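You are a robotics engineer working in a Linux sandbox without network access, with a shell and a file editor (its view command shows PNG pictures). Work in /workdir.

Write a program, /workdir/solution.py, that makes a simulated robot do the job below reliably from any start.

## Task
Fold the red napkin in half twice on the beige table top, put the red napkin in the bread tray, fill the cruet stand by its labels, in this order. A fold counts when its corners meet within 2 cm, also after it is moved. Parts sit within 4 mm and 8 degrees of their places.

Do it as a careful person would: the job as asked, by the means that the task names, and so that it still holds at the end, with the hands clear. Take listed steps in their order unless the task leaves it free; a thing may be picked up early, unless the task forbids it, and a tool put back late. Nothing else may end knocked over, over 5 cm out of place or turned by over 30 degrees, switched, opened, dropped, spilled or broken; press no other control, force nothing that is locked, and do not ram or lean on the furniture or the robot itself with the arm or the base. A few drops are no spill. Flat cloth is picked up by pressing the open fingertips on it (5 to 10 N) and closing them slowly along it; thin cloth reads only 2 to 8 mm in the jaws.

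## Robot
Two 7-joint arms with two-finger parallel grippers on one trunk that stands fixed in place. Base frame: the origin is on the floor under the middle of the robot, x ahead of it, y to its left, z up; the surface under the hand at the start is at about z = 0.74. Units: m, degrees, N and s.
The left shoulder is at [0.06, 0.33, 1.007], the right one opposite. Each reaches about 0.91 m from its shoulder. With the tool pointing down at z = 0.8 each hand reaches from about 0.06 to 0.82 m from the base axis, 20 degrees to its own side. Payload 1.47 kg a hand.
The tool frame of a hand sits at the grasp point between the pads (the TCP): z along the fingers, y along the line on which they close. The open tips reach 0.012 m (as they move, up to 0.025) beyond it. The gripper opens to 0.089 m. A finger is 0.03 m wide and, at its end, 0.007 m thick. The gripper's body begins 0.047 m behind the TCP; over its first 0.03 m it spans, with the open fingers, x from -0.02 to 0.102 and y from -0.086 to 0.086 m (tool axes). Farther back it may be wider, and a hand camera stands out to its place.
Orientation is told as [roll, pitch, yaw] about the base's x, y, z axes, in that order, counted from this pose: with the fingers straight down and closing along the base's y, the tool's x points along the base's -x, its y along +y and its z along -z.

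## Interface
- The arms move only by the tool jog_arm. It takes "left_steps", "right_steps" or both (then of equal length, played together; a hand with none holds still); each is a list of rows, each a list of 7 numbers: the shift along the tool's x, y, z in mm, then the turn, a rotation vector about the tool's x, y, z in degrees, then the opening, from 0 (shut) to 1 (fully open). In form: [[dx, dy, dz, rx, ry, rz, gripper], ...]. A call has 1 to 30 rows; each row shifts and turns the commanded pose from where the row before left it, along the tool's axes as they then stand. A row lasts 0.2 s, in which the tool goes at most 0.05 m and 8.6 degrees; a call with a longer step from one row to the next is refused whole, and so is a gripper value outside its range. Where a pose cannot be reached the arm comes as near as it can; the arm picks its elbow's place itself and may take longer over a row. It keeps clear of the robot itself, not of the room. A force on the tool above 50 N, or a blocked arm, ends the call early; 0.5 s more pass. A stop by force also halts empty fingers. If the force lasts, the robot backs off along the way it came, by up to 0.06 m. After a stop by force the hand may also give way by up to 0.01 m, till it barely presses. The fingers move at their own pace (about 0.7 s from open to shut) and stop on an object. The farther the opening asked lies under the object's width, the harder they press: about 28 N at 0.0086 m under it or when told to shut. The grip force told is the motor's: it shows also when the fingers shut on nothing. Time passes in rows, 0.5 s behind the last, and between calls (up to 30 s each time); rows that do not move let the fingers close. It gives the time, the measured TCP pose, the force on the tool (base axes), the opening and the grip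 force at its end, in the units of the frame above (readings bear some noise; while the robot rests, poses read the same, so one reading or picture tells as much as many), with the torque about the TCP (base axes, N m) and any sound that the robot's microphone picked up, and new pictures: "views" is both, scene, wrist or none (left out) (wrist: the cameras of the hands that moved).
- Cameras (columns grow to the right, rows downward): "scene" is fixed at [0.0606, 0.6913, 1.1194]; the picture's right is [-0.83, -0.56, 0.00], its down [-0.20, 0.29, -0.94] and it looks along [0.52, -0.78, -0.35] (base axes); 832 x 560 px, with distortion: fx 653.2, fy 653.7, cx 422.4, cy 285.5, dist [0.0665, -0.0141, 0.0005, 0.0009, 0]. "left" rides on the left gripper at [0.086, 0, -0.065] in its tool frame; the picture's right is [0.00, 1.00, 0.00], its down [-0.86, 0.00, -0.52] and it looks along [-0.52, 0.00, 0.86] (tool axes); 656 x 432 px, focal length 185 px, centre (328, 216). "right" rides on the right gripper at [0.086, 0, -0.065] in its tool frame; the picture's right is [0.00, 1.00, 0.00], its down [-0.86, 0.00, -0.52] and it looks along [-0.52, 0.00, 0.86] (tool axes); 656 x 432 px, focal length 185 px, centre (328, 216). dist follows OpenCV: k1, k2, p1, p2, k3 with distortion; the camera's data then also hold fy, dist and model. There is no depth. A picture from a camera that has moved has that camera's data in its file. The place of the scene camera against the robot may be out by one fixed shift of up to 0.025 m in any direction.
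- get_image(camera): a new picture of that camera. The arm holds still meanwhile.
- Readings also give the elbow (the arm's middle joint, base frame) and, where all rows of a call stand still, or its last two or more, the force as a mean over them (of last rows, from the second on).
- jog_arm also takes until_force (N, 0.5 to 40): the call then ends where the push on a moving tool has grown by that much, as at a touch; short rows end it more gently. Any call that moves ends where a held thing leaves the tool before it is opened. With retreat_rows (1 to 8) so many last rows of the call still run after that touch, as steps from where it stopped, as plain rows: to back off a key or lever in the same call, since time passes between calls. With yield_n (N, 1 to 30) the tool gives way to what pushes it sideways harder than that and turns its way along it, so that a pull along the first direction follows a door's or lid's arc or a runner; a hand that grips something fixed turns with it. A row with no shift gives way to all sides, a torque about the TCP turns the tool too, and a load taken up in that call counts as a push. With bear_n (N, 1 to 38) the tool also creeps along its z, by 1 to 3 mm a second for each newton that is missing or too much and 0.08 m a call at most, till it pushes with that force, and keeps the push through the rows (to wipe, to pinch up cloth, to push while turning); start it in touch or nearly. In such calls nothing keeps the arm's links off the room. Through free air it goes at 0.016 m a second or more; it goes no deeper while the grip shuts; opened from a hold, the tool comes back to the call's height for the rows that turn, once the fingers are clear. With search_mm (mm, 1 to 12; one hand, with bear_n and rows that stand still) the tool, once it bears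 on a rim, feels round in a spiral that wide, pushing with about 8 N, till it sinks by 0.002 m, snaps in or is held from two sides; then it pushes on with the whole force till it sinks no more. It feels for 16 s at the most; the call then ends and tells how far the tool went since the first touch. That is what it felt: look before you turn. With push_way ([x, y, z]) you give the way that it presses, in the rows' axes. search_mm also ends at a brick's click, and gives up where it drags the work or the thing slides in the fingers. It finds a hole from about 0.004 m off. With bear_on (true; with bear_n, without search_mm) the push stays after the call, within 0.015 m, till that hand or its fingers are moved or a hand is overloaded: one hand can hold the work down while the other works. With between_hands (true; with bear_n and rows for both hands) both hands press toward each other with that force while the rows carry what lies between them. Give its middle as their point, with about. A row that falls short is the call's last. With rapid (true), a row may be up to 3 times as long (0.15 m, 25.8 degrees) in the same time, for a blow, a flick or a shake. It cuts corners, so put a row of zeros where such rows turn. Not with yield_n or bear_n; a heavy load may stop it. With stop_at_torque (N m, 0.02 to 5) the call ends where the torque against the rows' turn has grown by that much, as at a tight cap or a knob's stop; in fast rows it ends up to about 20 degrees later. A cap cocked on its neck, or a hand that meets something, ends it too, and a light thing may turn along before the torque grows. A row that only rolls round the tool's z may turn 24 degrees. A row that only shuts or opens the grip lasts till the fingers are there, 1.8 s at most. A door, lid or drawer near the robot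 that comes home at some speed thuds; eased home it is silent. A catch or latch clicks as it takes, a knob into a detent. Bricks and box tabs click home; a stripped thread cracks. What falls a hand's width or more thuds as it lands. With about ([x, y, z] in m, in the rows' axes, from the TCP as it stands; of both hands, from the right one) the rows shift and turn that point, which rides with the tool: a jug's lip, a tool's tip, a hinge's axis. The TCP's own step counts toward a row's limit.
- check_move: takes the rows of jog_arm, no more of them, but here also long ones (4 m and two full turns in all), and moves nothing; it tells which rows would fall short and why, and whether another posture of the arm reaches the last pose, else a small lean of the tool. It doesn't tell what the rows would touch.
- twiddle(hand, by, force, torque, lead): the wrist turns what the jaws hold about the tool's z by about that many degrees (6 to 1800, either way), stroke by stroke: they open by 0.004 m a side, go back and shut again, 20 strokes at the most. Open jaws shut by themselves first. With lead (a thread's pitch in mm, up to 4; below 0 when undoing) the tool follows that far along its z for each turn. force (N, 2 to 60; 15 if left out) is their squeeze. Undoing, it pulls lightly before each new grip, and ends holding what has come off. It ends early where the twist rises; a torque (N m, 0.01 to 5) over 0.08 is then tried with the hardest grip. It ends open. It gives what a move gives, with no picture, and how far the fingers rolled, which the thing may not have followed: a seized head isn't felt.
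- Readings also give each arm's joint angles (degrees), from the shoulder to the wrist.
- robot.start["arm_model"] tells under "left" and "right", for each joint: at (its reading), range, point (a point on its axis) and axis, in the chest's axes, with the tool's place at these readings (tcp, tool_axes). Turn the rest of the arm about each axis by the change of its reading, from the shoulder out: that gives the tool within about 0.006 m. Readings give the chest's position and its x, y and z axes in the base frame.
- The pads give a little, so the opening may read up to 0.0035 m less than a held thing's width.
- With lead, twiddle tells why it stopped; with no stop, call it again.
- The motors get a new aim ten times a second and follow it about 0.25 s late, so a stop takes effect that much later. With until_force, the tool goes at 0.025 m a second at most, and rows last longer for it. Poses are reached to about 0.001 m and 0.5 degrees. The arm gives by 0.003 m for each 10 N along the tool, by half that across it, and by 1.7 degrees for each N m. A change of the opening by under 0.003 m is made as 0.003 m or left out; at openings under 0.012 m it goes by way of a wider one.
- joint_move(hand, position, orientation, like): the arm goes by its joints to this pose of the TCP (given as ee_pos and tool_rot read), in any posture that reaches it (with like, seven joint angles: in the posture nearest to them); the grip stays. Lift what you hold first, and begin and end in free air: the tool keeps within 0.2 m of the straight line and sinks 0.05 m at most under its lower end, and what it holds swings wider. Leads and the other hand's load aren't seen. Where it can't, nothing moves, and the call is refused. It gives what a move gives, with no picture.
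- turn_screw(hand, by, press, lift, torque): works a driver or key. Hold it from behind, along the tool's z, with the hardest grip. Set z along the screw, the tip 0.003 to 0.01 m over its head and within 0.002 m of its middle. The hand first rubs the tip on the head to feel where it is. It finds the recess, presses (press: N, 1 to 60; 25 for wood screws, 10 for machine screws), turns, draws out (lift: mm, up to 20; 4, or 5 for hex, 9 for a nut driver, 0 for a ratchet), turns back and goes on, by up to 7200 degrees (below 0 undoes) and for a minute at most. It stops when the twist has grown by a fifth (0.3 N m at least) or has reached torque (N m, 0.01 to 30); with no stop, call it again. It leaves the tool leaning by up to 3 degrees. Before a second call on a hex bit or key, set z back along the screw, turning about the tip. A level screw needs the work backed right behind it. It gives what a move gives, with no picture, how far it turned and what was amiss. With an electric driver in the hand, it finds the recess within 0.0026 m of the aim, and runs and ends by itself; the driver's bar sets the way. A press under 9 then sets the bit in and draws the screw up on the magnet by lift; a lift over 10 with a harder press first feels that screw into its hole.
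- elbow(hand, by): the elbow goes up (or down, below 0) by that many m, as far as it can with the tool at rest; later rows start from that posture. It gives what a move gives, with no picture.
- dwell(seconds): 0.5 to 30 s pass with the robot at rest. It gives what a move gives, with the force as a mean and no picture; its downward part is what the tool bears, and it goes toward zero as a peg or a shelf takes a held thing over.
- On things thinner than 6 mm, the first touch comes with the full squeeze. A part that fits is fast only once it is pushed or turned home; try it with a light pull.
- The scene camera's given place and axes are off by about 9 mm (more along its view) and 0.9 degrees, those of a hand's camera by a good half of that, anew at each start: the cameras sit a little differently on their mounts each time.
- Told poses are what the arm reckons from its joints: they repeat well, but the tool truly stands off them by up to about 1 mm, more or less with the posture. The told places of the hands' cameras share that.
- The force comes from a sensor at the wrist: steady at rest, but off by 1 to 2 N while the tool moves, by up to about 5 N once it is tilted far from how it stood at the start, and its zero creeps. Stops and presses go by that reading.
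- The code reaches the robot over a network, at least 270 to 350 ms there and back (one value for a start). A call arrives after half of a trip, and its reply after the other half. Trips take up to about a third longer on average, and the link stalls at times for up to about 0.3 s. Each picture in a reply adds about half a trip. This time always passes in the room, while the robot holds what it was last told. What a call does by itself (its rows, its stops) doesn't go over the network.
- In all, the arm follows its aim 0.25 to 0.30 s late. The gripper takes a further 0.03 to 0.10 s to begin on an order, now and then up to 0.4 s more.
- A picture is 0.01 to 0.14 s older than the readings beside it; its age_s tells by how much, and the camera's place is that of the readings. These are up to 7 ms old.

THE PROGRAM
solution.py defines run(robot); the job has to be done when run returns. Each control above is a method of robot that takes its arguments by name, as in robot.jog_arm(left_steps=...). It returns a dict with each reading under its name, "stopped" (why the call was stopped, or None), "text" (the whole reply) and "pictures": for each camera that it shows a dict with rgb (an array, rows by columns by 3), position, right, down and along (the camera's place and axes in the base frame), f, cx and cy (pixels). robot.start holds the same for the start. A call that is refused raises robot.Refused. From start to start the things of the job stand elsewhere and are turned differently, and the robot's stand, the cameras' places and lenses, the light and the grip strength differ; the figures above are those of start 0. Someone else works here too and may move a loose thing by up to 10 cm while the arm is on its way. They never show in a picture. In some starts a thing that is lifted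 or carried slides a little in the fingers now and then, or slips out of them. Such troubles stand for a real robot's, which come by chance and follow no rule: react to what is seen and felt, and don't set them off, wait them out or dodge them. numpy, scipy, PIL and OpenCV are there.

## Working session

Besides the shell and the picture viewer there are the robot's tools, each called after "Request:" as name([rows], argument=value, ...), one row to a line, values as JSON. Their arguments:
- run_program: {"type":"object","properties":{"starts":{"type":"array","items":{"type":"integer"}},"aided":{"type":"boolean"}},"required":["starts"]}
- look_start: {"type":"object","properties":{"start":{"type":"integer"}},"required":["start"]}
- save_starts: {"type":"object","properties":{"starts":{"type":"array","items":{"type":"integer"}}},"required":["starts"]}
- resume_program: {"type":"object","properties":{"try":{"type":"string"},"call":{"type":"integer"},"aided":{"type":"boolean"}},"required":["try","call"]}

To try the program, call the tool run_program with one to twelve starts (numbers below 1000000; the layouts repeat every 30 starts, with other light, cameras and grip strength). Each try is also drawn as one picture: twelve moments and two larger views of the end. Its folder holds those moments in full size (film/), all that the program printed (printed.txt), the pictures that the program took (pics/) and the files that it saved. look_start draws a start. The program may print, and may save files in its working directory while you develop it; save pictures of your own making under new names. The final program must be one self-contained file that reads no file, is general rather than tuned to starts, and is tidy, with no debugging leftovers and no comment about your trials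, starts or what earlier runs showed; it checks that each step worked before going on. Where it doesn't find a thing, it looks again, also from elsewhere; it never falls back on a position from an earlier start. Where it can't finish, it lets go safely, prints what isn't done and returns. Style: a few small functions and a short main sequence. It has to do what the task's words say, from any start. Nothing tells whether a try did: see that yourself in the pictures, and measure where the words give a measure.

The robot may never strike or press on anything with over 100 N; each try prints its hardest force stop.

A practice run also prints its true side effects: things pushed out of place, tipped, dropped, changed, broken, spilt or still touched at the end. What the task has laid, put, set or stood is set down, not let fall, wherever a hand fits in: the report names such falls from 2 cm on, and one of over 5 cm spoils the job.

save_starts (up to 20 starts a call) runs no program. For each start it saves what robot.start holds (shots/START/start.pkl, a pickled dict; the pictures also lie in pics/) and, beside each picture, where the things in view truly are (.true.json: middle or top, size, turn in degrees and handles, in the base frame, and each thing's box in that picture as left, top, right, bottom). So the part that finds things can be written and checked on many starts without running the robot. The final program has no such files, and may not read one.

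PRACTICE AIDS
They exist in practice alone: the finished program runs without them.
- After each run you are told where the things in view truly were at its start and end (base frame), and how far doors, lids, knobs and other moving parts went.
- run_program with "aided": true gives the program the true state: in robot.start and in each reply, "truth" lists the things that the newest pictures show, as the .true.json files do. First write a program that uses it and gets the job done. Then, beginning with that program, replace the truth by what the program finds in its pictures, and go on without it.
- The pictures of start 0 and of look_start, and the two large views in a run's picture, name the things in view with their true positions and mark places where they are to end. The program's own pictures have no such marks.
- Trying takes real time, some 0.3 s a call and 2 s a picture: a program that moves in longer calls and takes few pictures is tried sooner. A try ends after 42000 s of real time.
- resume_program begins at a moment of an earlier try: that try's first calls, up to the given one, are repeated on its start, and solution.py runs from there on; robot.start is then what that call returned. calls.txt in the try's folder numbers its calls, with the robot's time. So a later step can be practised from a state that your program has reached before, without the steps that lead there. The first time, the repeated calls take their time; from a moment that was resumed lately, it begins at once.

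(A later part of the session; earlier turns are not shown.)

```bash
cd /workdir && wc -l src/*.py && cat mk.sh && cat src/a_base.py src/b_rig.py
```

```text
   189 src/a_base.py
   223 src/b_rig.py
   212 src/c_find.py
   159 src/d_napkin.py
    79 src/dev.py
   369 src/e_cruets.py
   629 src/f_cloth.py
    59 src/g_main.py
  1919 total
#!/bin/sh
cd /workdir; cat src/[a-h]_*.py src/dev.py $(for x in "$@"; do echo w/$x.py; done) > solution.py; python3 -c "import solution" && wc -l solution.py
"""Fold the napkin in half twice, lay it in the bread tray, then fill the cruet stand.

Lengths are in metres and angles in degrees, in the base frame. A hand's pose is
(x, y, z, spin, lean_x, lean_y): spin is the bearing of the camera side of the hand, and
lean is how far the fingers point towards +x and +y instead of straight down.
"""
import itertools
from collections import namedtuple

import cv2
import numpy as np
from scipy.ndimage import gaussian_filter1d, map_coordinates, maximum_filter1d, minimum_filter1d
from scipy.optimize import least_squares, linear_sum_assignment
from scipy.spatial.transform import Rotation

HANDS = ("left", "right")
TABLE_Z = 0.74
OPEN, FINGERTIP = 0.0887, 0.024
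UP, DOWN = np.array([0.0, 0.0, 1.0]), np.diag([-1.0, 1.0, -1.0])


class Failed(Exception):
    """A step could not be finished."""


# ---------------------------------------------------------------- geometry

def vec(*parts):
    return np.hstack(parts).astype(float)


def norm(v):
    return np.linalg.norm(v, axis=-1)


def unit(v):
    return v / np.maximum(norm(v), 1e-9)[..., None]


def heading(angle):
    return np.stack([np.cos(np.radians(angle)), np.sin(np.radians(angle))], -1)


def bearing(v):
    return np.degrees(np.arctan2(v[..., 1], v[..., 0]))


def left_of(v):
    return np.stack([-v[..., 1], v[..., 0]], -1)


def wrap(angle, middle=0, period=360):
    return (angle - middle + period / 2) % period + middle - period / 2


def grid(*ranges):
    return np.stack(np.meshgrid(*ranges, indexing="ij"), -1).reshape(-1, len(ranges))


def at_height(places, z):
    return np.concatenate([places[..., :2], np.full(places.shape[:-1] + (1,), z)], -1)


def turned(rotvec):
    return Rotation.from_rotvec(np.reshape(rotvec, (-1, 3)), degrees=True).as_matrix().reshape(np.shape(rotvec) + (3,))


def turned_by(ways, angle):
    return heading(bearing(ways) + angle)


def tool_axes(pose):
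    """The tool's x, y and z as columns, for one pose or many."""
    spin, lean_x, lean_y = np.moveaxis(pose[..., 3:6], -1, 0)
    return (turned(np.stack([lean_y, -lean_x, 0 * spin], -1))
            @ turned(np.stack([0 * spin, 0 * spin, spin + 180], -1)) @ DOWN)


def box(centre, half, rotvec=(0, 0, 0), rounding=0.0):
    return vec(centre), vec(half), turned(rotvec), rounding


def distance_to(points, boxes):
    """Signed distance from each point to the nearest box."""
    nearest = np.full(points.shape[:-1], 1.0)
    for centre, half, axes, rounding in boxes:
        out = np.abs((points - centre) @ axes) - half
        nearest = np.minimum(nearest, norm(np.maximum(out, 0)) + np.minimum(out.max(-1), 0) - rounding)
    return nearest


def room_for(centres, radii, boxes):
    """Least distance from a set of balls to the boxes."""
    return (distance_to(centres, boxes) - radii).min(-1)


# ---------------------------------------------------------------- kinematics

FOLDED = vec(30, -45, 0, 90, 0, 135, 90)


class Arm:
    """Kinematics and bulk of one arm; every method works on many postures at once."""

    def __init__(self, start, hand):
        model, chest = start["arm_model"][hand], vec(start["chest position"])
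        self.sign = 1 if hand == "left" else -1
        self.points, self.axes = np.array(model["point"]) + chest, unit(np.array(model["axis"]))
        self.tcp, self.tool = model["tcp"] + chest, np.array(model["tool_axes"]).T
        self.zero, self.limits = vec(model["at"]), np.array(model["range"]) + [6, -6]
        self.shoulder = self.points[0]

    def forward(self, joints):
        """TCP, tool axes, and the point and axis of each joint."""
        rot, shift = np.tile(np.eye(3), (len(joints), 1, 1)), np.zeros((len(joints), 3))
        points, axes = [], []
        for point, axis, angle in zip(self.points, self.axes, (joints - self.zero).T):
            points.append(rot @ point + shift)
            axes.append(rot @ axis)
            rot = rot @ turned(np.outer(angle, axis))
            shift = points[-1] - rot @ point
        return rot @ self.tcp + shift, rot @ self.tool, np.stack(points, 1), np.stack(axes, 1)

    def inverse(self, poses, swing):
        """Joint angles with the third one held at swing, and whether they reach the poses."""
        outward, goal = bearing(poses[:, :2] - self.shoulder[:2]), tool_axes(poses)
        joints = np.tile(vec(0, 15, 0, 95, 0, 60, 0), (len(poses), 1))
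        joints[:, 2] = swing
        joints[:, 0] = -self.sign * outward - 0.7 * joints[:, 2]
        joints[:, 6] = self.sign * (poses[:, 3] - outward)
        for _ in range(25):
            tcp, tool, points, axes = self.forward(joints)
            error = np.c_[poses[:, :3] - tcp, 0.3 * Rotation.from_matrix(goal @ tool.mT).as_rotvec()]
            slopes = np.concatenate([np.cross(axes, tcp[:, None] - points), 0.3 * axes], 2)
            slopes[:, 2] = 0
            step = np.degrees(slopes @ np.linalg.solve(slopes.mT @ slopes + 2e-4 * np.eye(6), error[..., None]))[..., 0]
            joints = np.clip(joints + step / np.maximum(1, norm(step) / 30)[:, None], *self.limits.T)
        return joints, (norm(error) < 0.001) & (joints[:, 3] > 30) & (joints[:, 5] > 8)

    def in_reach(self, pose):
        """The pose with the least further lean about the fingertips that the arm needs; low down, both tips stay level."""
        angles, radial = vec(0, 8, -8, 15, -15, 22, -22, 30, -30, 38, -38, 45, -45), unit(pose[:2] - self.shoulder[:2])
        leans = np.concatenate([np.outer(angles[:7 if pose[2] < 0.79 else 0], heading(pose[3])), np.outer(angles, radial)])
        poses = pose + np.c_[np.zeros((len(leans), 4)), leans]
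        tools = tool_axes(poses)
        poses[:, :3] += 0.015 * np.abs(tools[:, 2:, 0]) * UP - FINGERTIP * (tools[..., 2] + UP)
        return poses[self.inverse(poses, 0)[1].argmax()]

    def balls(self, joints, opening=OPEN):
        """Centres and radii of balls that cover the arm, with a margin, and its hand."""
        tcp, tool, points, axes = self.forward(joints)
        elbow, wrist = points[:, 3], points[:, 5]
        knee = wrist - axes[:, 4] * ((wrist - elbow) * axes[:, 4]).sum(1, keepdims=True)
        spine = np.stack([elbow, knee, 0.7 * knee + 0.3 * wrist, 0.4 * knee + 0.6 * wrist, wrist], 1)
        links = np.concatenate([spine, spine - 0.08 * axes[:, [3, 3, 3, 5, 5]], points[:, 6:]], 1)
        hand, radii = hand_balls(tcp, tool, opening)
        return np.concatenate([links, hand], 1), np.r_[np.full(links.shape[1], 0.066), radii]

    def clearance(self, joints, opening, boxes):
        return room_for(*self.balls(joints, opening), boxes)

    def route(self, start, goal, boxes):
        """Postures that lead to goal: straight there, or by way of others where that gives more room."""
        stops = np.array([start, goal, np.r_[goal[:6], start[6]], np.r_[start[:6], goal[6]]]
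                         + [vec(base, *FOLDED[1:]) for base in (start[0], FOLDED[0])]
                         + [vec(40, -15, 0, 120, 0, 75, roll) for roll in (start[6], goal[6])])
        legs = np.linspace(stops[:, None] + 0 * stops, stops + 0 * stops[:, None], 12)
        lack = np.maximum(0.02 - self.clearance(legs.reshape(-1, 7), OPEN, boxes), 0).reshape(legs.shape[:3])
        cost = 1 + np.abs(legs[-1] - legs[0]).max(-1) / 90 + 10 * lack.sum(0) + 300 * np.maximum(np.diff(lack, axis=0), 0).sum(0)
        ways = [(0, *between, 1) for count in range(3) for between in itertools.permutations(range(2, len(stops)), count)]
        return stops[list(min(ways, key=lambda way: cost[way[:-1], way[1:]].sum())[1:])]


def hand_balls(tcp, tool, opening):
    """Centres and radii of balls that cover a hand with its camera."""
    finger = [(x, side * (opening / 2 + y), z, r) for x in (-0.011, 0.011) for side in (-1, 1)
              for y, z, r in ((0.004, 0.02, 0.005), (0.004, 0.005, 0.005), (0.018, -0.018, 0.011),
                              (0.025, -0.035, 0.012), (0.03, -0.052, 0.012))]
    body = [(0, y, z, 0.04) for y in (-0.022, 0.022) for z in (-0.105, -0.14)]
    balls = np.array(finger + body + [(0.086, 0, -0.07, 0.03), (0.06, 0, -0.11, 0.02)])
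    return tcp[..., None, :] + balls[:, :3] @ tool.mT, balls[:, 3]


def furniture(table):
    """Keep-out zones round the table's middle: the cabinet, its handle, the mixer and the leaflet."""
    middle = vec(table, TABLE_Z)
    return [box(middle + (0.25, -0.895, 0), (0.5, 0.5, 2)), box(middle + (-0.28, -0.92, 0), (0.04, 0.5, 0.52)),
            box(middle + (-0.1, 0.75, 0), (0.25, 0.3, 0.2)),
            box(middle + (0.235, 0.035, 0.124), (0.17, 0.285, 0.01), (0, -54, 0))]


# ---------------------------------------------------------------- cameras

class View:
    """One picture of a hand's camera, put right by how the camera sits on its mount (mm and degrees, picture axes)."""

    def __init__(self, picture, mount=np.zeros(6)):
        axes = np.c_[picture["right"], picture["down"], picture["along"]]
        self.position, self.axes = picture["position"] + axes @ mount[:3] / 1000, axes @ turned(mount[3:])
        self.focal, self.middle = picture["f"], vec(picture["cx"], picture["cy"]) - 0.5
        self.rgb = picture["rgb"].astype(np.float32)
        self.clear = np.ones(self.rgb.shape[:2], np.float32)
        self.tones = cv2.GaussianBlur(np.log(self.rgb + 20), (0, 0), 0.6)
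        self.warmth = self.tones[..., 0] - self.tones[..., 2]
        down, right = np.gradient(self.tones, axis=(0, 1))
        self.slopes = np.stack([(right * right).sum(2), (right * down).sum(2), (down * down).sum(2)], -1)

    def hide_fingers(self, tcp, tool, width):
        """Mark the pixels that the fingers, and anything between them, may cover."""
        tip, half = 0.012 if width > 0.085 else 0.026, width / 2
        finger = np.array([(0.017, 0, 0), (0.017, 0.011, 0), (0.017, 0.014, -0.025), (0.02, 0.04, -0.036),
                           (0.02, 0.05, -0.055), (-0.017, 0, -0.055), (-0.017, -0.001, 0)]) + (0, half, tip)
        shapes = [self.project(tcp + finger * (1, side, 1) @ tool.T).astype(np.int32) for side in (-1, 1)]
        for shape in shapes if width > 0.045 else [np.concatenate(shapes)]:
            cv2.fillConvexPoly(self.clear, cv2.convexHull(shape), 0)
        self.clear[shapes[0][4, 1]:] = 0
        return self

    def balance(self, table):
        """Measure colours against the table top's, as (brightness, red less green, green less blue)."""
        points = at_height(table + grid(np.arange(-0.35, 0.12, 0.01), np.arange(-0.35, 0.35, 0.01)), TABLE_Z)
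        colours = self.tones @ np.float32([[1 / 3, 1, 0], [1 / 3, -1, 1], [1 / 3, 0, -1]])
        self.colours = colours - np.median(self.sample(colours, points)[self.sees(points)], 0)
        return self

    def project(self, points):
        rays = (points - self.position) @ self.axes
        return self.middle + self.focal * rays[..., :2] / np.maximum(rays[..., 2:], 1e-3)

    def sample(self, image, points):
        """An image derived from the picture, read at these points; 0 outside it."""
        pixels = self.project(points).astype(np.float32).reshape(-1, 1, 2)
        parts = [cv2.remap(image, pixels[i:i + 30000], None, cv2.INTER_LINEAR) for i in range(0, len(pixels), 30000)]
        return np.concatenate(parts).reshape(points.shape[:-1] + image.shape[2:])

    def sees(self, points):
        return self.sample(self.clear, points) > 0.99


# Stretches of an open finger's outline as its camera sees it (tool axes, mm).
FINGER_OUTLINE = np.array([[(15, 50.2, 10.1), (15, 48, 10.1)], [(10, 44.5, 10), (-10, 44.5, 10)],
                           [(-15, 44.9, 7), (-15, 44.9, -16)], [(15, 53.1, -18), (15, 52.7, -6)],
                           [(15, 52.1, 2), (15, 52, 9)]]) / 1000


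def calibrate(pictures, tcp, tool):
    """How the camera sits on its mount, from where its open fingers show in the pictures."""
    view = View(pictures[-1])
    bright = np.max([p["rgb"].mean(2) for p in pictures], 0)
    lines = tcp + np.stack([FINGER_OUTLINE, FINGER_OUTLINE[:, ::-1] * (1, -1, 1)]).reshape(-1, 2, 3) @ tool.T
    points = (np.linspace(lines[:, 0], lines[:, 1], 5, axis=1).reshape(-1, 3) - view.position) @ view.axes
    outward = left_of(unit(view.project(lines[:, 1]) - view.project(lines[:, 0]))).repeat(5, 0)

    def pixels(mount):
        rays = (points - mount[..., None, :3] / 1000) @ turned(mount[..., 3:])
        return view.middle + view.focal * rays[..., :2] / rays[..., 2:]

    def shade(where):
        return np.log(map_coordinates(bright, [where[..., 1], where[..., 0]], order=1) + 10)

    mounts, steps = grid(*[np.arange(-21, 22, 1.5)] * 3, *[[0]] * 3), np.linspace(-3.5, 3.5, 29)
    mount = mounts[(shade(pixels(mounts) + 1.5 * outward) - shade(pixels(mounts) - 1.5 * outward)).sum(1).argmax()]
    for _ in range(5):
        rise = np.maximum(np.diff(shade(pixels(mount)[:, None] + steps[:, None] * outward[:, None])), 0) ** 2 + 1e-9
        edge = pixels(mount) + outward * (rise @ (steps[1:] + steps[:-1]) / 2 / rise.sum(1))[:, None]
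        mount = least_squares(lambda guess: np.r_[((pixels(guess) - edge) * outward).sum(1), (4, 2, 1.5) * guess[3:]],
                              mount, loss="soft_l1", f_scale=0.5).x
    return mount


# ---------------------------------------------------------------- motion

class Rig:
    """The robot, its latest readings, and what is known about its cameras and the table's place."""

    def __init__(self, robot):
        self.robot, self.reading = robot, robot.start
        self.arms = {hand: Arm(robot.start, hand) for hand in HANDS}
        self.opening = dict.fromkeys(HANDS, OPEN)
        self.mounts, self.table = dict.fromkeys(HANDS, np.zeros(6)), None

    def call(self, control, **arguments):
        self.reading = getattr(self.robot, control)(**arguments)
        return self.reading["stopped"]

    def joints(self, hand):
        return vec(self.reading[hand + "_joint angles"])

    def width(self, hand):
        return self.reading[hand + "_grip_width"]

    def tool(self, hand):
        return Rotation.from_euler("xyz", self.reading[hand + "_tool_rot"], degrees=True).as_matrix() @ DOWN

    def pose(self, hand):
        tcp, tool = vec(self.reading[hand + "_ee_pos"]), self.tool(hand)
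        lean = np.degrees(np.arccos(min(1, -tool[2, 2]))) * unit(tool[:2, 2])
        spin = bearing(turned([-lean[1], lean[0], 0]) @ tool[:, 0])
        arm = self.arms[hand]
        return vec(tcp, wrap(spin, bearing(tcp - arm.shoulder) + arm.sign * self.joints(hand)[6]), lean)

    def picture(self, hand):
        return self.robot.get_image(camera=hand)["pictures"][hand]

    def look(self, hand):
        view = View(self.picture(hand), self.mounts[hand])
        return view.hide_fingers(self.pose(hand)[:3], self.tool(hand), self.width(hand))

    def move(self, ways, step=0.04, **options):
        """Take each hand along straight lines through its waypoints; returns why it stopped early, if it did.

        A waypoint may give: to (the pose or its first part), by (a shift), z, spin, lean, opening, rows.
        """
        ways = {hand: way if isinstance(way, list) else [way] for hand, way in ways.items()}
        paths = {hand: [vec(self.pose(hand), self.opening[hand])] for hand in ways}
        for points in itertools.zip_longest(*ways.values(), fillvalue={}):
            goals = [waypoint(path[-1], point) for path, point in zip(paths.values(), points)]
            spans = [goal - path[-1] for path, goal in zip(paths.values(), goals)]
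            count = max([p.get("rows", 1) for p in points] + [norm(s[:3]) / step for s in spans]
                        + [(abs(s[3]) + norm(s[4:6])) / 8 for s in spans])
            for path, goal in zip(paths.values(), goals):
                path.extend(np.linspace(path[-1], goal, int(np.ceil(count)) + 1)[1:])
        rows = {hand: as_rows(np.array(path)) for hand, path in paths.items()}
        for first in range(0, len(next(iter(rows.values()))), 30):
            part = {hand: rows[hand][first:first + 30] for hand in rows}
            stopped = self.call("jog_arm", **{hand + "_steps": part[hand] for hand in part}, **options)
            self.opening.update({hand: part[hand][-1][6] * OPEN for hand in part})
            if stopped:
                return stopped
            slack = 0.03 if "bear_n" in options else 0.012
            if any(norm(self.pose(hand)[:3] - paths[hand][first + len(part[hand])][:3]) > slack for hand in part):
                log('SHORT', [(h, self.pose(h), paths[h][-1]) for h in part])
                return "fell short"
        return None

    def rise(self, hands, z):
        """Raise hands to this height at least; an arm that is nearly stretched draws back meanwhile."""
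        def way(hand):
            back = 0.35 * (self.joints(hand)[3] < 55) * unit(self.arms[hand].shoulder[:2] - self.pose(hand)[:2])
            return dict(by=max(z - self.pose(hand)[2], 0) * vec(back, 1), rows=3)

        self.move({hand: way(hand) for hand in hands})

    def swing(self, hand, joints, halvings=2):
        """Go straight to a posture by the joints, in shorter legs if the robot refuses."""
        tcp, tool = self.arms[hand].forward(joints[None])[:2]
        angles = Rotation.from_matrix(tool[0] @ DOWN).as_euler("xyz", degrees=True)
        try:
            return self.call("joint_move", hand=hand, position=tcp[0].tolist(), orientation=angles.tolist(),
                             like=joints.tolist())
        except self.robot.Refused:
            if not halvings:
                return "refused"
        return self.swing(hand, (self.joints(hand) + joints) / 2, halvings - 1) or self.swing(hand, joints, halvings - 1)

    def go_to(self, hand, joints):
        """Bring a raised hand to a posture, round the furniture and the other arm."""
        other = other_hand(hand)
        for _ in range(4):
            if np.abs(joints - self.joints(hand)).max() < 3:
                return
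            centres, radii = self.arms[other].balls(self.joints(other)[None])
            boxes = [box(centre, (0, 0, 0), rounding=radius) for centre, radius in zip(centres[0], radii) if radius > 0.025]
            if self.table is not None:
                boxes += furniture(self.table) + [box(vec(self.table, TABLE_Z), (0.38, 0.36, 0.1))]
            if not any(self.swing(hand, stop) for stop in self.arms[hand].route(self.joints(hand), joints, boxes)):
                return
            if norm(self.pose(hand)[:3] - self.pose(other)[:3]) < 0.3:
                self.move({other: dict(by=(0, 0.08 * self.arms[other].sign, 0.02))}, step=0.02)
            else:
                self.move({hand: dict(by=(0, 0.03 * np.sign(0.05 - self.pose(hand)[1]), 0.03))})
        raise Failed(f"the {hand} arm finds no way")

    def travel(self, hand, pose):
        """Go to a pose through free air, with the elbow as square as the furniture allows."""
        arm, swings = self.arms[hand], vec(0, -20, -40)
        joints, reached = arm.inverse(np.tile(arm.in_reach(pose), (3, 1)), swings)
        room = np.minimum(arm.clearance(joints, OPEN, [] if self.table is None else furniture(self.table)), 0.03)
        self.go_to(hand, joints[np.where(reached, room + 1e-4 * swings, -1).argmax()])

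    def travel_both(self, poses):
        """Move both hands, first the one whose goal is farther from the other hand."""
        for hand in sorted(HANDS, key=lambda hand: -norm(poses[hand][:3] - self.pose(other_hand(hand))[:3])):
            self.travel(hand, poses[hand])

    def rest(self, hand):
        """Bring a raised hand to its resting place, out of the other one's way."""
        if hand == "left":
            self.travel(hand, vec(0.28, 0.42, 1.1, 20, 0, 0))
        else:
            self.go_to(hand, FOLDED)


def other_hand(hand):
    return HANDS[hand == "left"]


def waypoint(state, point):
    """The pose and opening that a waypoint asks for, starting from state."""
    state = state.copy()
    for key, first in (("to", 0), ("z", 2), ("spin", 3), ("lean", 4), ("opening", 6)):
        if key in point:
            state[first:first + np.size(point[key])] = point[key]
    state[:3] += point.get("by", 0)
    return state


def as_rows(path):
    tools = tool_axes(path)
    shifts = (np.diff(path[:, :3], axis=0)[:, None] @ tools[:-1])[:, 0]
    turns = Rotation.from_matrix(tools[:-1].mT @ tools[1:]).as_rotvec(degrees=True)
    return np.c_[1000 * shifts, turns, np.clip(path[1:, 6] / OPEN, 0, 1)].tolist()
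```

```bash
cd /workdir && cat src/g_main.py src/e_cruets.py
```

```text
# ---------------------------------------------------------------- the job

CORNER_GAP, PATIENCE = 0.0155, 1500


def slack(rig):
    """By what factor the checks on a fold are eased: a little as time goes on, and wholly once patience runs out."""
    return np.interp(rig.reading["time"], (0.6 * PATIENCE, PATIENCE, PATIENCE + 1), (1, 1.15, 15))


def fold_twice(rig, scene):
    """Fold the napkin twice, starting anew when a fold fails; returns its middle and the ways that its open sides face."""
    hem_way, setbacks = None, 0
    while True:
        hem_way = first_fold(rig, scene, spread(rig, scene, hem_way, setbacks))
        setbacks = setbacks + 1 if hem_way is None else 0
        if not setbacks and hem_gap(rig, hem_way) < CORNER_GAP * slack(rig) and (held := pinch_middle(rig, scene, hem_way)):
            middle, along = second_fold(rig, scene, *held)
            return middle, np.array([along, left_of(along) * np.sign(left_of(along) @ hem_way)])


def fold_into_tray(rig, scene):
    """Fold the napkin and lay it in the tray, anew until its corners meet in both places; returns how far apart they lie."""
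    while True:
        gather(rig, scene.spread)
        middle, ways = fold_twice(rig, scene)
        napkin, gap = inspect(rig, scene, middle, ways)
        if napkin.quartered() and gap < CORNER_GAP * slack(rig):
            log('TABLE OK', rig.reading['time'])
            if (gap := put_in_tray(rig, scene, napkin, ways)) is not None:
                return gap
        elif napkin:
            shake_open(rig, scene, napkin, ways)


def stand_clear(rig):
    """Set down whatever the hands hold, open them and raise them."""
    for hand in HANDS:
        if rig.opening[hand] == 0:
            rig.move({hand: dict(z=PINCH_Z + 0.005)}, until_force=3)
            rig.move({hand: dict(opening=max(LOOSE, rig.width(hand)), rows=4)})
        rig.rise([hand], 1.0)


def run(robot):
    rig, left = Rig(robot), ["fold the napkin and put it in the tray", "fill the cruet stand"]
    try:
        find_bearings(rig)
        gap = fold_into_tray(rig, make_room(rig, take_stock(rig)))
        if gap > 0.02:
            print(f"Not done well: the napkin's corners seem to lie {100 * gap:.1f} cm apart.")
        left.pop(0)
        rig.rise(["left"], 1.0)
        fill_stand(rig)
    except (Failed, robot.Refused) as reason:
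        print(f"Not done: {'; '.join(left)} ({reason}).")
    stand_clear(rig)


# ---------------------------------------------------------------- the scene

class Scene:
    """Where things were last seen: the stand and the tray as (x, y, turn), the upright cruets by their feet."""

    def __init__(self, views, table):
        self.table, self.spread = table, spread_place(table)
        for reach in (0.03, 0.12):
            self.stand, stand_fit = find_stand(views, vec(table + (0.05, 0.03), 0), (reach, reach, 8))
            if stand_fit > 0.42:
                break
        self.tray, tray_fit = find_tray(views, vec(table + (-0.19, -0.15), 0), (0.1, 0.12, 45))
        self.tray[2] = wrap(self.tray[2], 0, 90)
        self.rings = read_labels(views, self.stand)
        self.cruets, self.fallen = find_cruets(views, table, self.stand, self.rings, self.tray)
        self.cloth = cloth_box(views, table)
        self.sure = stand_fit > 0.35 and tray_fit > 0.4
        log('SCENE', self.stand, round(stand_fit, 2), self.tray, round(tray_fit, 2), list(map(int, self.rings.values()))); compare(self)

    def slot(self, name):
        return slots(self.stand)[self.rings[name]]

    def waiting(self):
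        """The cruets that are not in their rings."""
        return [name for name in CRUETS if name not in self.cruets or norm(self.cruets[name] - self.slot(name)) > 0.02]

    def obstacles(self, *but):
        things = {name: box(foot, (0.004, 0.004, CRUETS[name] - 0.01), rounding=0.013) for name, foot in self.cruets.items()}
        things.update({name: box(vec(place[:2], TABLE_Z + RADIUS), (CRUETS[name] / 2 - 0.01, 0.004, 0.004), place[2] * UP, 0.013)
                       for name, place in self.fallen.items()})
        things["rings"] = box(vec(self.stand[:2], TABLE_Z), (0.022, 0.122, RING_TOP), (0, 0, self.stand[2]))
        things["plate"] = box(slots(self.stand, -0.009, 0)[2], (0.034, 0.128, 0.004), (0, 0, self.stand[2]))
        things["tray"] = tray_box(self.tray)
        return furniture(self.table) + [thing for name, thing in things.items() if name not in but]


def find_bearings(rig):
    """Calibrate both hands' cameras and find the table."""
    first = {hand: rig.robot.start["pictures"][hand] for hand in HANDS}
    for y in (0.22, 0.3, 0.14):
        rig.travel("left", vec(0.4, y, 1.1, 90, 0, 0))
        rig.mounts["left"] = calibrate([first["left"], rig.picture("left")], rig.pose("left")[:3], rig.tool("left"))
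        table, fit = find_table(rig.look("left"))
        log('TABLE', table, round(fit, 2), TRUTH.get('beige table top', {}).get('top'))
        if fit > 0.45:
            break
    else:
        raise Failed("the table is not in sight")
    rig.table = table
    rig.travel("right", vec(rig.table + (-0.07, 0), 1.0, -90, 0, 0))
    rig.mounts["right"] = calibrate([first["right"], rig.picture("right")], rig.pose("right")[:3], rig.tool("right"))


def survey(rig):
    """Look the table over with both hands, and again from elsewhere if something is not found."""
    views = []
    rig.robot.tag = f'survey{rig.robot.calls}'
    for x, stations in ((-0.07, [(0.25, 0), (0.12, -0.1), (0, -0.19)]), (-0.17, [(0.05, -0.15), (0.25, 0.03)])):
        for station in stations:
            poses = {hand: arm.in_reach(vec(rig.table + (x, y), 1.0, 90 * arm.sign, 0, 0))
                     for (hand, arm), y in zip(rig.arms.items(), station)}
            if not views:
                rig.travel_both(poses)
            rig.move({hand: dict(to=poses[hand], opening=OPEN) for hand in HANDS})
            views += [rig.look(hand).balance(rig.table) for hand in HANDS]
        scene = Scene(views, rig.table)
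        if scene.sure and len(scene.cruets) + len(scene.fallen) == len(CRUETS):
            break
    if not scene.sure:
        raise Failed("the cruet stand or the bread tray is not in sight")
    return scene


# ---------------------------------------------------------------- moving cruets

GRIP_HEIGHT, WAIST, LOOK_Z, TRAVEL_Z, WIDE, LOOSE = 0.047, 0.033, 0.87, 0.93, 0.046, 0.040
Carry = namedtuple("Carry", "merit name hand tilt posture pick_spin place_spin")


def grasp_pose(grasps, short=0.018):
    """Hand poses for grasps (x, y, z, spin, lean towards the camera's side, lean to its left), the TCP so far short."""
    ahead = heading(grasps[..., 3])
    pose = np.concatenate([grasps[..., :4], grasps[..., 4:5] * ahead + grasps[..., 5:] * left_of(ahead)], -1)
    pose[..., :3] -= short * tool_axes(pose)[..., 2]
    return pose


def hold_pose(foot, spin, tilt):
    """Hand poses that hold an upright cruet with its foot at this point."""
    spin = np.asarray(spin)[..., None]
    return grasp_pose(np.concatenate([foot + GRIP_HEIGHT * UP + 0 * spin, spin, (tilt, 0) + 0 * spin], -1), 0.008)


def holds_at(arm, foot, tilt, opening, boxes):
    """Spins for holding a cruet there, and by spin and elbow swing their merits and the postures above."""
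    offsets, swings = np.arange(-135, 136, 15), [0] if arm.sign > 0 else [0, -20, -40]
    spins, (offset, swing) = bearing(foot[:2] - arm.shoulder[:2]) + offsets, grid(offsets, swings).T
    poses = hold_pose(foot, spins.repeat(len(swings)), tilt)
    (low, low_ok), (high, high_ok) = (arm.inverse(poses + rise * np.eye(6)[2], swing) for rise in (0, TRAVEL_Z - poses[0, 2]))
    room = arm.clearance(np.linspace(low, high, 4).reshape(-1, 7), opening, boxes).reshape(4, -1).min(0)
    merit = np.minimum(room, 0.015) - 1e-4 * abs(tilt) - 1e-5 * np.abs(offset) - 3e-5 * np.abs(swing)
    return spins, np.where(low_ok & high_ok, merit, -1).reshape(len(spins), -1), high.reshape(len(spins), -1, 7)


def plan_carry(rig, scene, name, source, target):
    """The roomiest way for one hand to take a cruet from source to target."""
    plans, boxes = [Carry(-1, name, *[None] * 5)], scene.obstacles(name, "rings", "plate")
    for (hand, arm), tilt in itertools.product(rig.arms.items(), (0, 15, 28, 40)):
        if norm(np.array([source, target])[:, :2] - arm.shoulder[:2]).max() < 0.73 + 0.004 * tilt and max(plan.merit for plan in plans) < 0.014 - 1e-4 * tilt:
            pick_spins, pick, postures = holds_at(arm, source, tilt, WIDE, boxes)
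            place_spins, place, _ = holds_at(arm, target, tilt, LOOSE, boxes)
            turn = np.abs(pick_spins[:, None] - place_spins)[..., None]
            merits = (0.9 * np.minimum(pick[:, None], place) + 0.1 * np.maximum(pick[:, None], place)
                      - 1e-5 * turn - 5e-4 * np.maximum(turn * tilt / 40 - 70, 0))
            i, j, swing = np.unravel_index(merits.argmax(), merits.shape)
            plans.append(Carry(merits.max(), name, hand, tilt, postures[i, swing], pick_spins[i], place_spins[j]))
    return max(plans, key=lambda plan: plan.merit)


def free_spots(scene, name, near, count, suits=None):
    """So many free places on the table for a cruet, the roomiest and nearest to a point first."""
    spots = at_height(scene.table + grid(np.arange(-0.335, 0.09, 0.02), np.arange(-0.32, 0.33, 0.02)), TABLE_Z)
    spots = spots[suits(spots)] if suits else spots
    liking = np.minimum(distance_to(spots + 0.015 * UP, scene.obstacles(name) + scene.cloth), 0.055) - 0.04 * norm(spots - near)
    for _ in range(count):
        yield (spot := spots[liking.argmax()])
        liking[norm(spots - spot) < 0.05] = -1


def plan_parking(rig, scene, name, near, suits):
    """A plan and a target for moving a cruet to a free place that suits, as near to a point as may be."""
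    options = []
    for spot in free_spots(scene, name, near, 6, suits):
        options.append((plan_carry(rig, scene, name, scene.cruets[name], spot), spot))
        if options[-1][0].merit > 0.005:
            break
    return max(options, key=lambda option: option[0].merit)


def low_way(arm, scene, plan, source, target, spins):
    """Hand poses that carry a cruet from source to target, round or just over what stands between."""
    share, lifts = np.linspace(0, 1, 14)[:, None], vec(0.016, 0.042, 0.055, 0.085, 0.115)
    bends = at_height(grid(*[np.arange(-0.6, 0.61, 0.15)] * 2), 0)[:, None]
    tracks = source + share * (target - source) + share * (1 - share) * bends
    feet = tracks + lifts[:, None, None, None] * UP
    poses = hold_pose(feet, np.linspace(*spins, 14) + 0 * feet[..., 0], plan.tilt)
    boxes = scene.obstacles(plan.name) + scene.cloth
    room = np.minimum(room_for(*hand_balls(poses[..., :3], tool_axes(poses), 0.032), boxes),
                      room_for(feet[..., None, :] + np.outer((0.01, 0.04), UP), 0.019, boxes))
    level = maximum_filter1d(np.argmax((room > 0.006) | (lifts == lifts[-1])[:, None, None], 0), 3)
    off_table = (np.abs(tracks - vec(scene.table, TABLE_Z)) > (0.35, 0.34, 1)).any((1, 2))
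    cost = (norm(np.diff(tracks, axis=1)) * (0.02 + lifts[level[:, 1:]])).sum(1) + off_table
    ways = [poses[level[k], k, range(14)] for k in np.argsort(cost)[:20]] + [poses[-1, len(bends) // 2]]
    for way in ways:
        joints, reached = arm.inverse(way, plan.posture[2])
        if reached.all() and arm.clearance(joints, 0.032, furniture(scene.table)).min() > 0:
            break
    log('  way', (way[:, 2] - TABLE_Z - GRIP_HEIGHT).round(2))
    return way


def holding(rig, hand):
    return 0.026 < rig.width(hand) < 0.036


def pick_up(rig, scene, plan):
    """Take a close look at a cruet and grip it; returns its foot, or None if it is not there."""
    hand, foot = plan.hand, scene.cruets[plan.name]
    rig.go_to(hand, plan.posture)
    rig.move({hand: dict(to=hold_pose(foot, plan.pick_spin, plan.tilt), z=LOOK_Z, opening=OPEN)})
    rig.robot.tag = plan.name + '-low'
    view = rig.look(hand)
    place, fit = search(lambda places: cap_fit(view, at_height(places, foot[2]), CRUETS[plan.name]),
                        foot[:2], (0.01, 0.01), vec(0.002, 0.002))
    log('  low', round(fit, 2), err(plan.name, place))
    if fit < 0.7:
        return None
    foot = at_height(place, foot[2])
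    pose = hold_pose(foot, plan.pick_spin, plan.tilt)
    if (rig.move({hand: [dict(to=pose[:2], opening=WIDE, rows=2), dict(z=foot[2] + CRUETS[plan.name] + 0.02, rows=2)]})
            or rig.move({hand: dict(to=pose)}, until_force=4)):
        return None
    rig.move({hand: dict(opening=0)})
    return foot if holding(rig, hand) else None


def set_down(rig, hand, pose, in_ring):
    """Lower the held cruet until it stands; where it lands on the ring's rim, lift it and try again close by."""
    if rig.pose(hand)[2] > pose[2] + 0.055:
        rig.move({hand: dict(to=pose, by=(0, 0, 0.05))}, step=0.02)
    for shift in [vec(0, 0), *0.0025 * heading(np.arange(0, 360, 60)), *0.0045 * heading(np.arange(0, 360, 45))]:
        rig.move({hand: [dict(to=pose[:2] + shift), dict(z=pose[2] - 0.008)]}, until_force=3, step=0.004)
        gap = rig.pose(hand)[2] - pose[2]
        log('  down dz', shift, round(gap, 4), rig.width(hand))
        if not (in_ring and holding(rig, hand) and 0.0145 < gap < 0.0215):
            break
        rig.move({hand: dict(by=(0, 0, 0.006))})
    return holding(rig, hand) and gap < (0.0145 if in_ring else 0.04)


def release(rig, hand, opening):
    rig.move({hand: dict(opening=max(opening, rig.width(hand)))})
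    rig.move({hand: [dict(z=LOOK_Z + 0.01, rows=4), dict(z=TRAVEL_Z, opening=OPEN)]})


def look_at_stand(rig, scene, hand):
    """Find the stand anew from close by, with the hand that is to fill it."""
    rig.travel(hand, vec(scene.stand[:2] + (-0.1, 0.04 * rig.arms[hand].sign), 0.9, 0, 12, 0))
    rig.robot.tag = 'stand'
    stand, fit = find_stand([rig.look(hand)], scene.stand, (0.015, 0.015, 6))
    log('  stand', stand, round(fit, 2), err('stand', stand[:2] - 0.009 * heading(stand[2])))
    seated = [name for name in CRUETS if name not in scene.waiting()]
    scene.stand = stand
    scene.cruets.update({name: scene.slot(name) for name in seated})
    return fit > 0.3


def move_cruet(rig, scene, plan, spot=None):
    """Carry a cruet to a spot on the table, or else into its ring; tells whether it stands there now."""
    log('MOVE', plan.name, plan.hand, plan.tilt, round(plan.merit, 3), 'spins', round(plan.pick_spin), round(plan.place_spin), spot, 't', rig.reading['time'])
    hand, done = plan.hand, False
    rig.rest(other_hand(hand))
    if spot is None and not look_at_stand(rig, scene, hand):
        return False
    target = scene.slot(plan.name) if spot is None else spot
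    if (source := pick_up(rig, scene, plan)) is not None:
        way = low_way(rig.arms[hand], scene, plan, source, target, (plan.pick_spin, plan.place_spin))
        if not rig.move({hand: [dict(to=pose) for pose in way]}, step=0.03):
            done = set_down(rig, hand, hold_pose(target, plan.place_spin, plan.tilt), spot is None)
        if not done and holding(rig, hand):
            put_back(rig, scene, plan, source)
    release(rig, hand, LOOSE)
    scene.cruets[plan.name] = target
    peek(rig, plan.name + '-done', hand); log('  END', done, err(plan.name, target))
    return done


def put_back(rig, scene, plan, source):
    """Return the held cruet to where it came from."""
    pose = hold_pose(source, plan.pick_spin, plan.tilt)
    log('  PUT BACK')
    here = rig.pose(plan.hand)
    way = hold_pose(np.linspace(at_height(here, TABLE_Z), source, 8) + 0.12 * UP, np.linspace(here[3], pose[3], 8), plan.tilt)
    rig.move({plan.hand: [dict(to=stop) for stop in way]}, step=0.03)
    set_down(rig, plan.hand, pose, source[2] > TABLE_Z + 0.002)


def lying_grasp(arm, name, place, tilt, roll):
    """The grasp on a fallen cruet by which it stands upright once the hand leans by tilt."""
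    spin = wrap(place[2] + 180 * (tilt < 0), bearing(place[:2] - arm.shoulder[:2]))
    waist = place[:2] + (WAIST - CRUETS[name] / 2) * heading(place[2])
    return vec(waist, TABLE_Z + RADIUS, spin, tilt - 90 * np.sign(tilt), roll)


def righting_way(first, last):
    """The hand's poses from one grasp up, over and down to the other."""
    first_up, last_up = (vec(grasp[:2], TABLE_Z + 0.15, grasp[3:]) for grasp in (first, last))
    return grasp_pose(np.vstack([np.linspace(first, first_up, 4)[:3], np.linspace(first_up, last_up, 12), last]))


def plan_righting(rig, scene, name):
    """The roomiest way to stand a fallen cruet on a free spot: (merit, hand, grip, posture above it, last grasp).

    One that is hemmed in is gripped from above (tilt 90 or -90) and only laid in the open.
    """
    place, plans = scene.fallen[name], []
    grips = [(62, 0), (50, 0), (76, 0), (-42, 0), *itertools.product((90, -90), (0, 14, -14))]
    boxes = scene.obstacles(name) + [box(vec(scene.table, TABLE_Z - 0.035), (0.38, 0.36, 0.02))]
    spots = np.array(list(free_spots(scene, name, vec(scene.table + (-0.1, 0.05), TABLE_Z), 14))).repeat(11, 0)
    for (hand, arm), (tilt, roll), swing in itertools.product(rig.arms.items(), grips, (0, -30)):
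        def room(poses):
            joints, reached = arm.inverse(poses, swing)
            return np.where(reached, np.minimum(arm.clearance(joints, LOOSE, boxes), 0.015), -1), joints

        first, stands = lying_grasp(arm, name, place, tilt, roll), abs(tilt) < 90
        spins = bearing(spots[:, :2] - arm.shoulder[:2]) + np.resize(np.arange(-150, 151, 30), len(spots))
        lasts = np.c_[spots + (WAIST if stands else RADIUS) * UP, spins, np.outer(np.ones(len(spots)), (tilt * stands, 0))]
        effort = 3e-5 * (np.abs(spins - first[3]) - swing + 2 * abs(tilt - 62)) + 0.02 * norm(spots[:, :2] - place[:2])
        if not stands:
            effort = 0.03 + 0.05 * norm(spots - spots[0]) + 5e-4 * abs(roll) - 3e-5 * swing
        for best in np.argsort(effort - room(grasp_pose(lasts))[0])[:3]:
            rooms, joints = room(righting_way(first, lasts[best]))
            plans.append((rooms.min() - 0.3 * effort[best], hand, (tilt, roll), joints[3], lasts[best]))
    log('  plans', sorted({(h, t): round(float(m), 3) for m, h, t, *_ in sorted(plans, key=lambda p: p[0])}.items(), key=lambda p: -p[1])[:5])
    return max(plans, key=lambda plan: plan[0])


def stand_up(rig, scene, name):
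    """Grip a fallen cruet, turn it upright and stand it on a free spot."""
    merit, hand, grip, posture, last = plan_righting(rig, scene, name)
    log('RIGHTING', name, hand, grip, round(merit, 3), scene.fallen[name], last, posture.round(), 't', rig.reading['time'])
    if merit < -0.02:
        return
    rig.rest(other_hand(hand))
    rig.go_to(hand, posture)
    rig.move({hand: dict(opening=OPEN)})
    rig.robot.tag = 'fallen'
    place, fit = find_fallen([rig.look(hand).balance(scene.table)], name, scene.fallen[name], (0.012, 0.012, 20))
    way = righting_way(lying_grasp(rig.arms[hand], name, place, *grip), last)
    log('  close', place, round(fit, 2), err(name, place))
    if fit > 0.4 and not rig.move({hand: dict(to=way[1], opening=WIDE, rows=4)}):
        rig.move({hand: dict(to=way[0])}, until_force=4)
        rig.move({hand: dict(opening=0)})
        peek(rig, 'lying', hand); log('  want', way[0], rig.width(hand))
        if holding(rig, hand):
            rig.move({hand: [dict(to=pose) for pose in way[1:-1]]}, step=0.03)
            set_down(rig, hand, way[-1], False)
    release(rig, hand, WIDE)
    peek(rig, 'stood', hand); log('  STOOD', err(name, last))


def take_stock(rig):
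    """Survey the table, and stand up any cruet that has fallen."""
    scene = survey(rig)
    for _ in range(3):
        if scene.fallen:
            stand_up(rig, scene, next(iter(scene.fallen)))
            scene = survey(rig)
    return scene


def out_of_the_way(scene, name, feet):
    """Whether a cruet there leaves room for working the napkin."""
    zone = box(vec(scene.table + (-0.17, 0.16), TABLE_Z), (0.2, 0.2, 1))
    return distance_to(feet, [zone]) > (0.03 if CRUETS[name] == SHORT else 0.08)


def make_room(rig, scene):
    """Set aside the cruets that stand where the napkin is to be folded."""
    for _ in range(8):
        options = [plan_parking(rig, scene, name, foot, lambda spots: out_of_the_way(scene, name, spots + (-0.003, 0.025, 0)))
                   for name, foot in scene.cruets.items() if not out_of_the_way(scene, name, foot)]
        plan, spot = max(options, key=lambda option: option[0].merit, default=(None, None))
        if plan is None or plan.merit < -0.004:
            break
        if not move_cruet(rig, scene, plan, spot):
            scene = take_stock(rig)
    return scene


def next_carry(rig, scene, relayed):
    """The next cruet to move, the short ones first; one that no hand can bring to its ring goes to a spot in front."""
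    options, front = [], vec(scene.stand[:2] - (0.15, 0), TABLE_Z)
    for name in sorted((name for name in scene.waiting() if name in scene.cruets), key=CRUETS.get):
        options.append((plan_carry(rig, scene, name, scene.cruets[name], scene.slot(name)), None))
        if options[-1][0].merit < 0 and name not in relayed:
            options.append(plan_parking(rig, scene, name, front, lambda spots: spots[:, 0] < scene.stand[0] - 0.08))
        if options[-1][0].merit > 0:
            break
    plan, spot = max(options, key=lambda option: option[0].merit, default=(None, None))
    if plan is None or plan.merit < -0.025:
        raise Failed("out of sight or reach: " + ", ".join(scene.waiting()))
    return plan, spot


def fill_stand(rig):
    """Put each cruet in the ring with its label, and check the stand with a last survey."""
    scene, relayed, setbacks = take_stock(rig), [], 0
    while scene.waiting():
        if setbacks > 6:
            raise Failed("not in the stand: " + ", ".join(scene.waiting()))
        plan, spot = next_carry(rig, scene, relayed)
        done = move_cruet(rig, scene, plan, spot)
        if done and spot is not None:
            relayed.append(plan.name)
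        if not done or not scene.waiting():
            scene, setbacks = take_stock(rig), setbacks + 1
```

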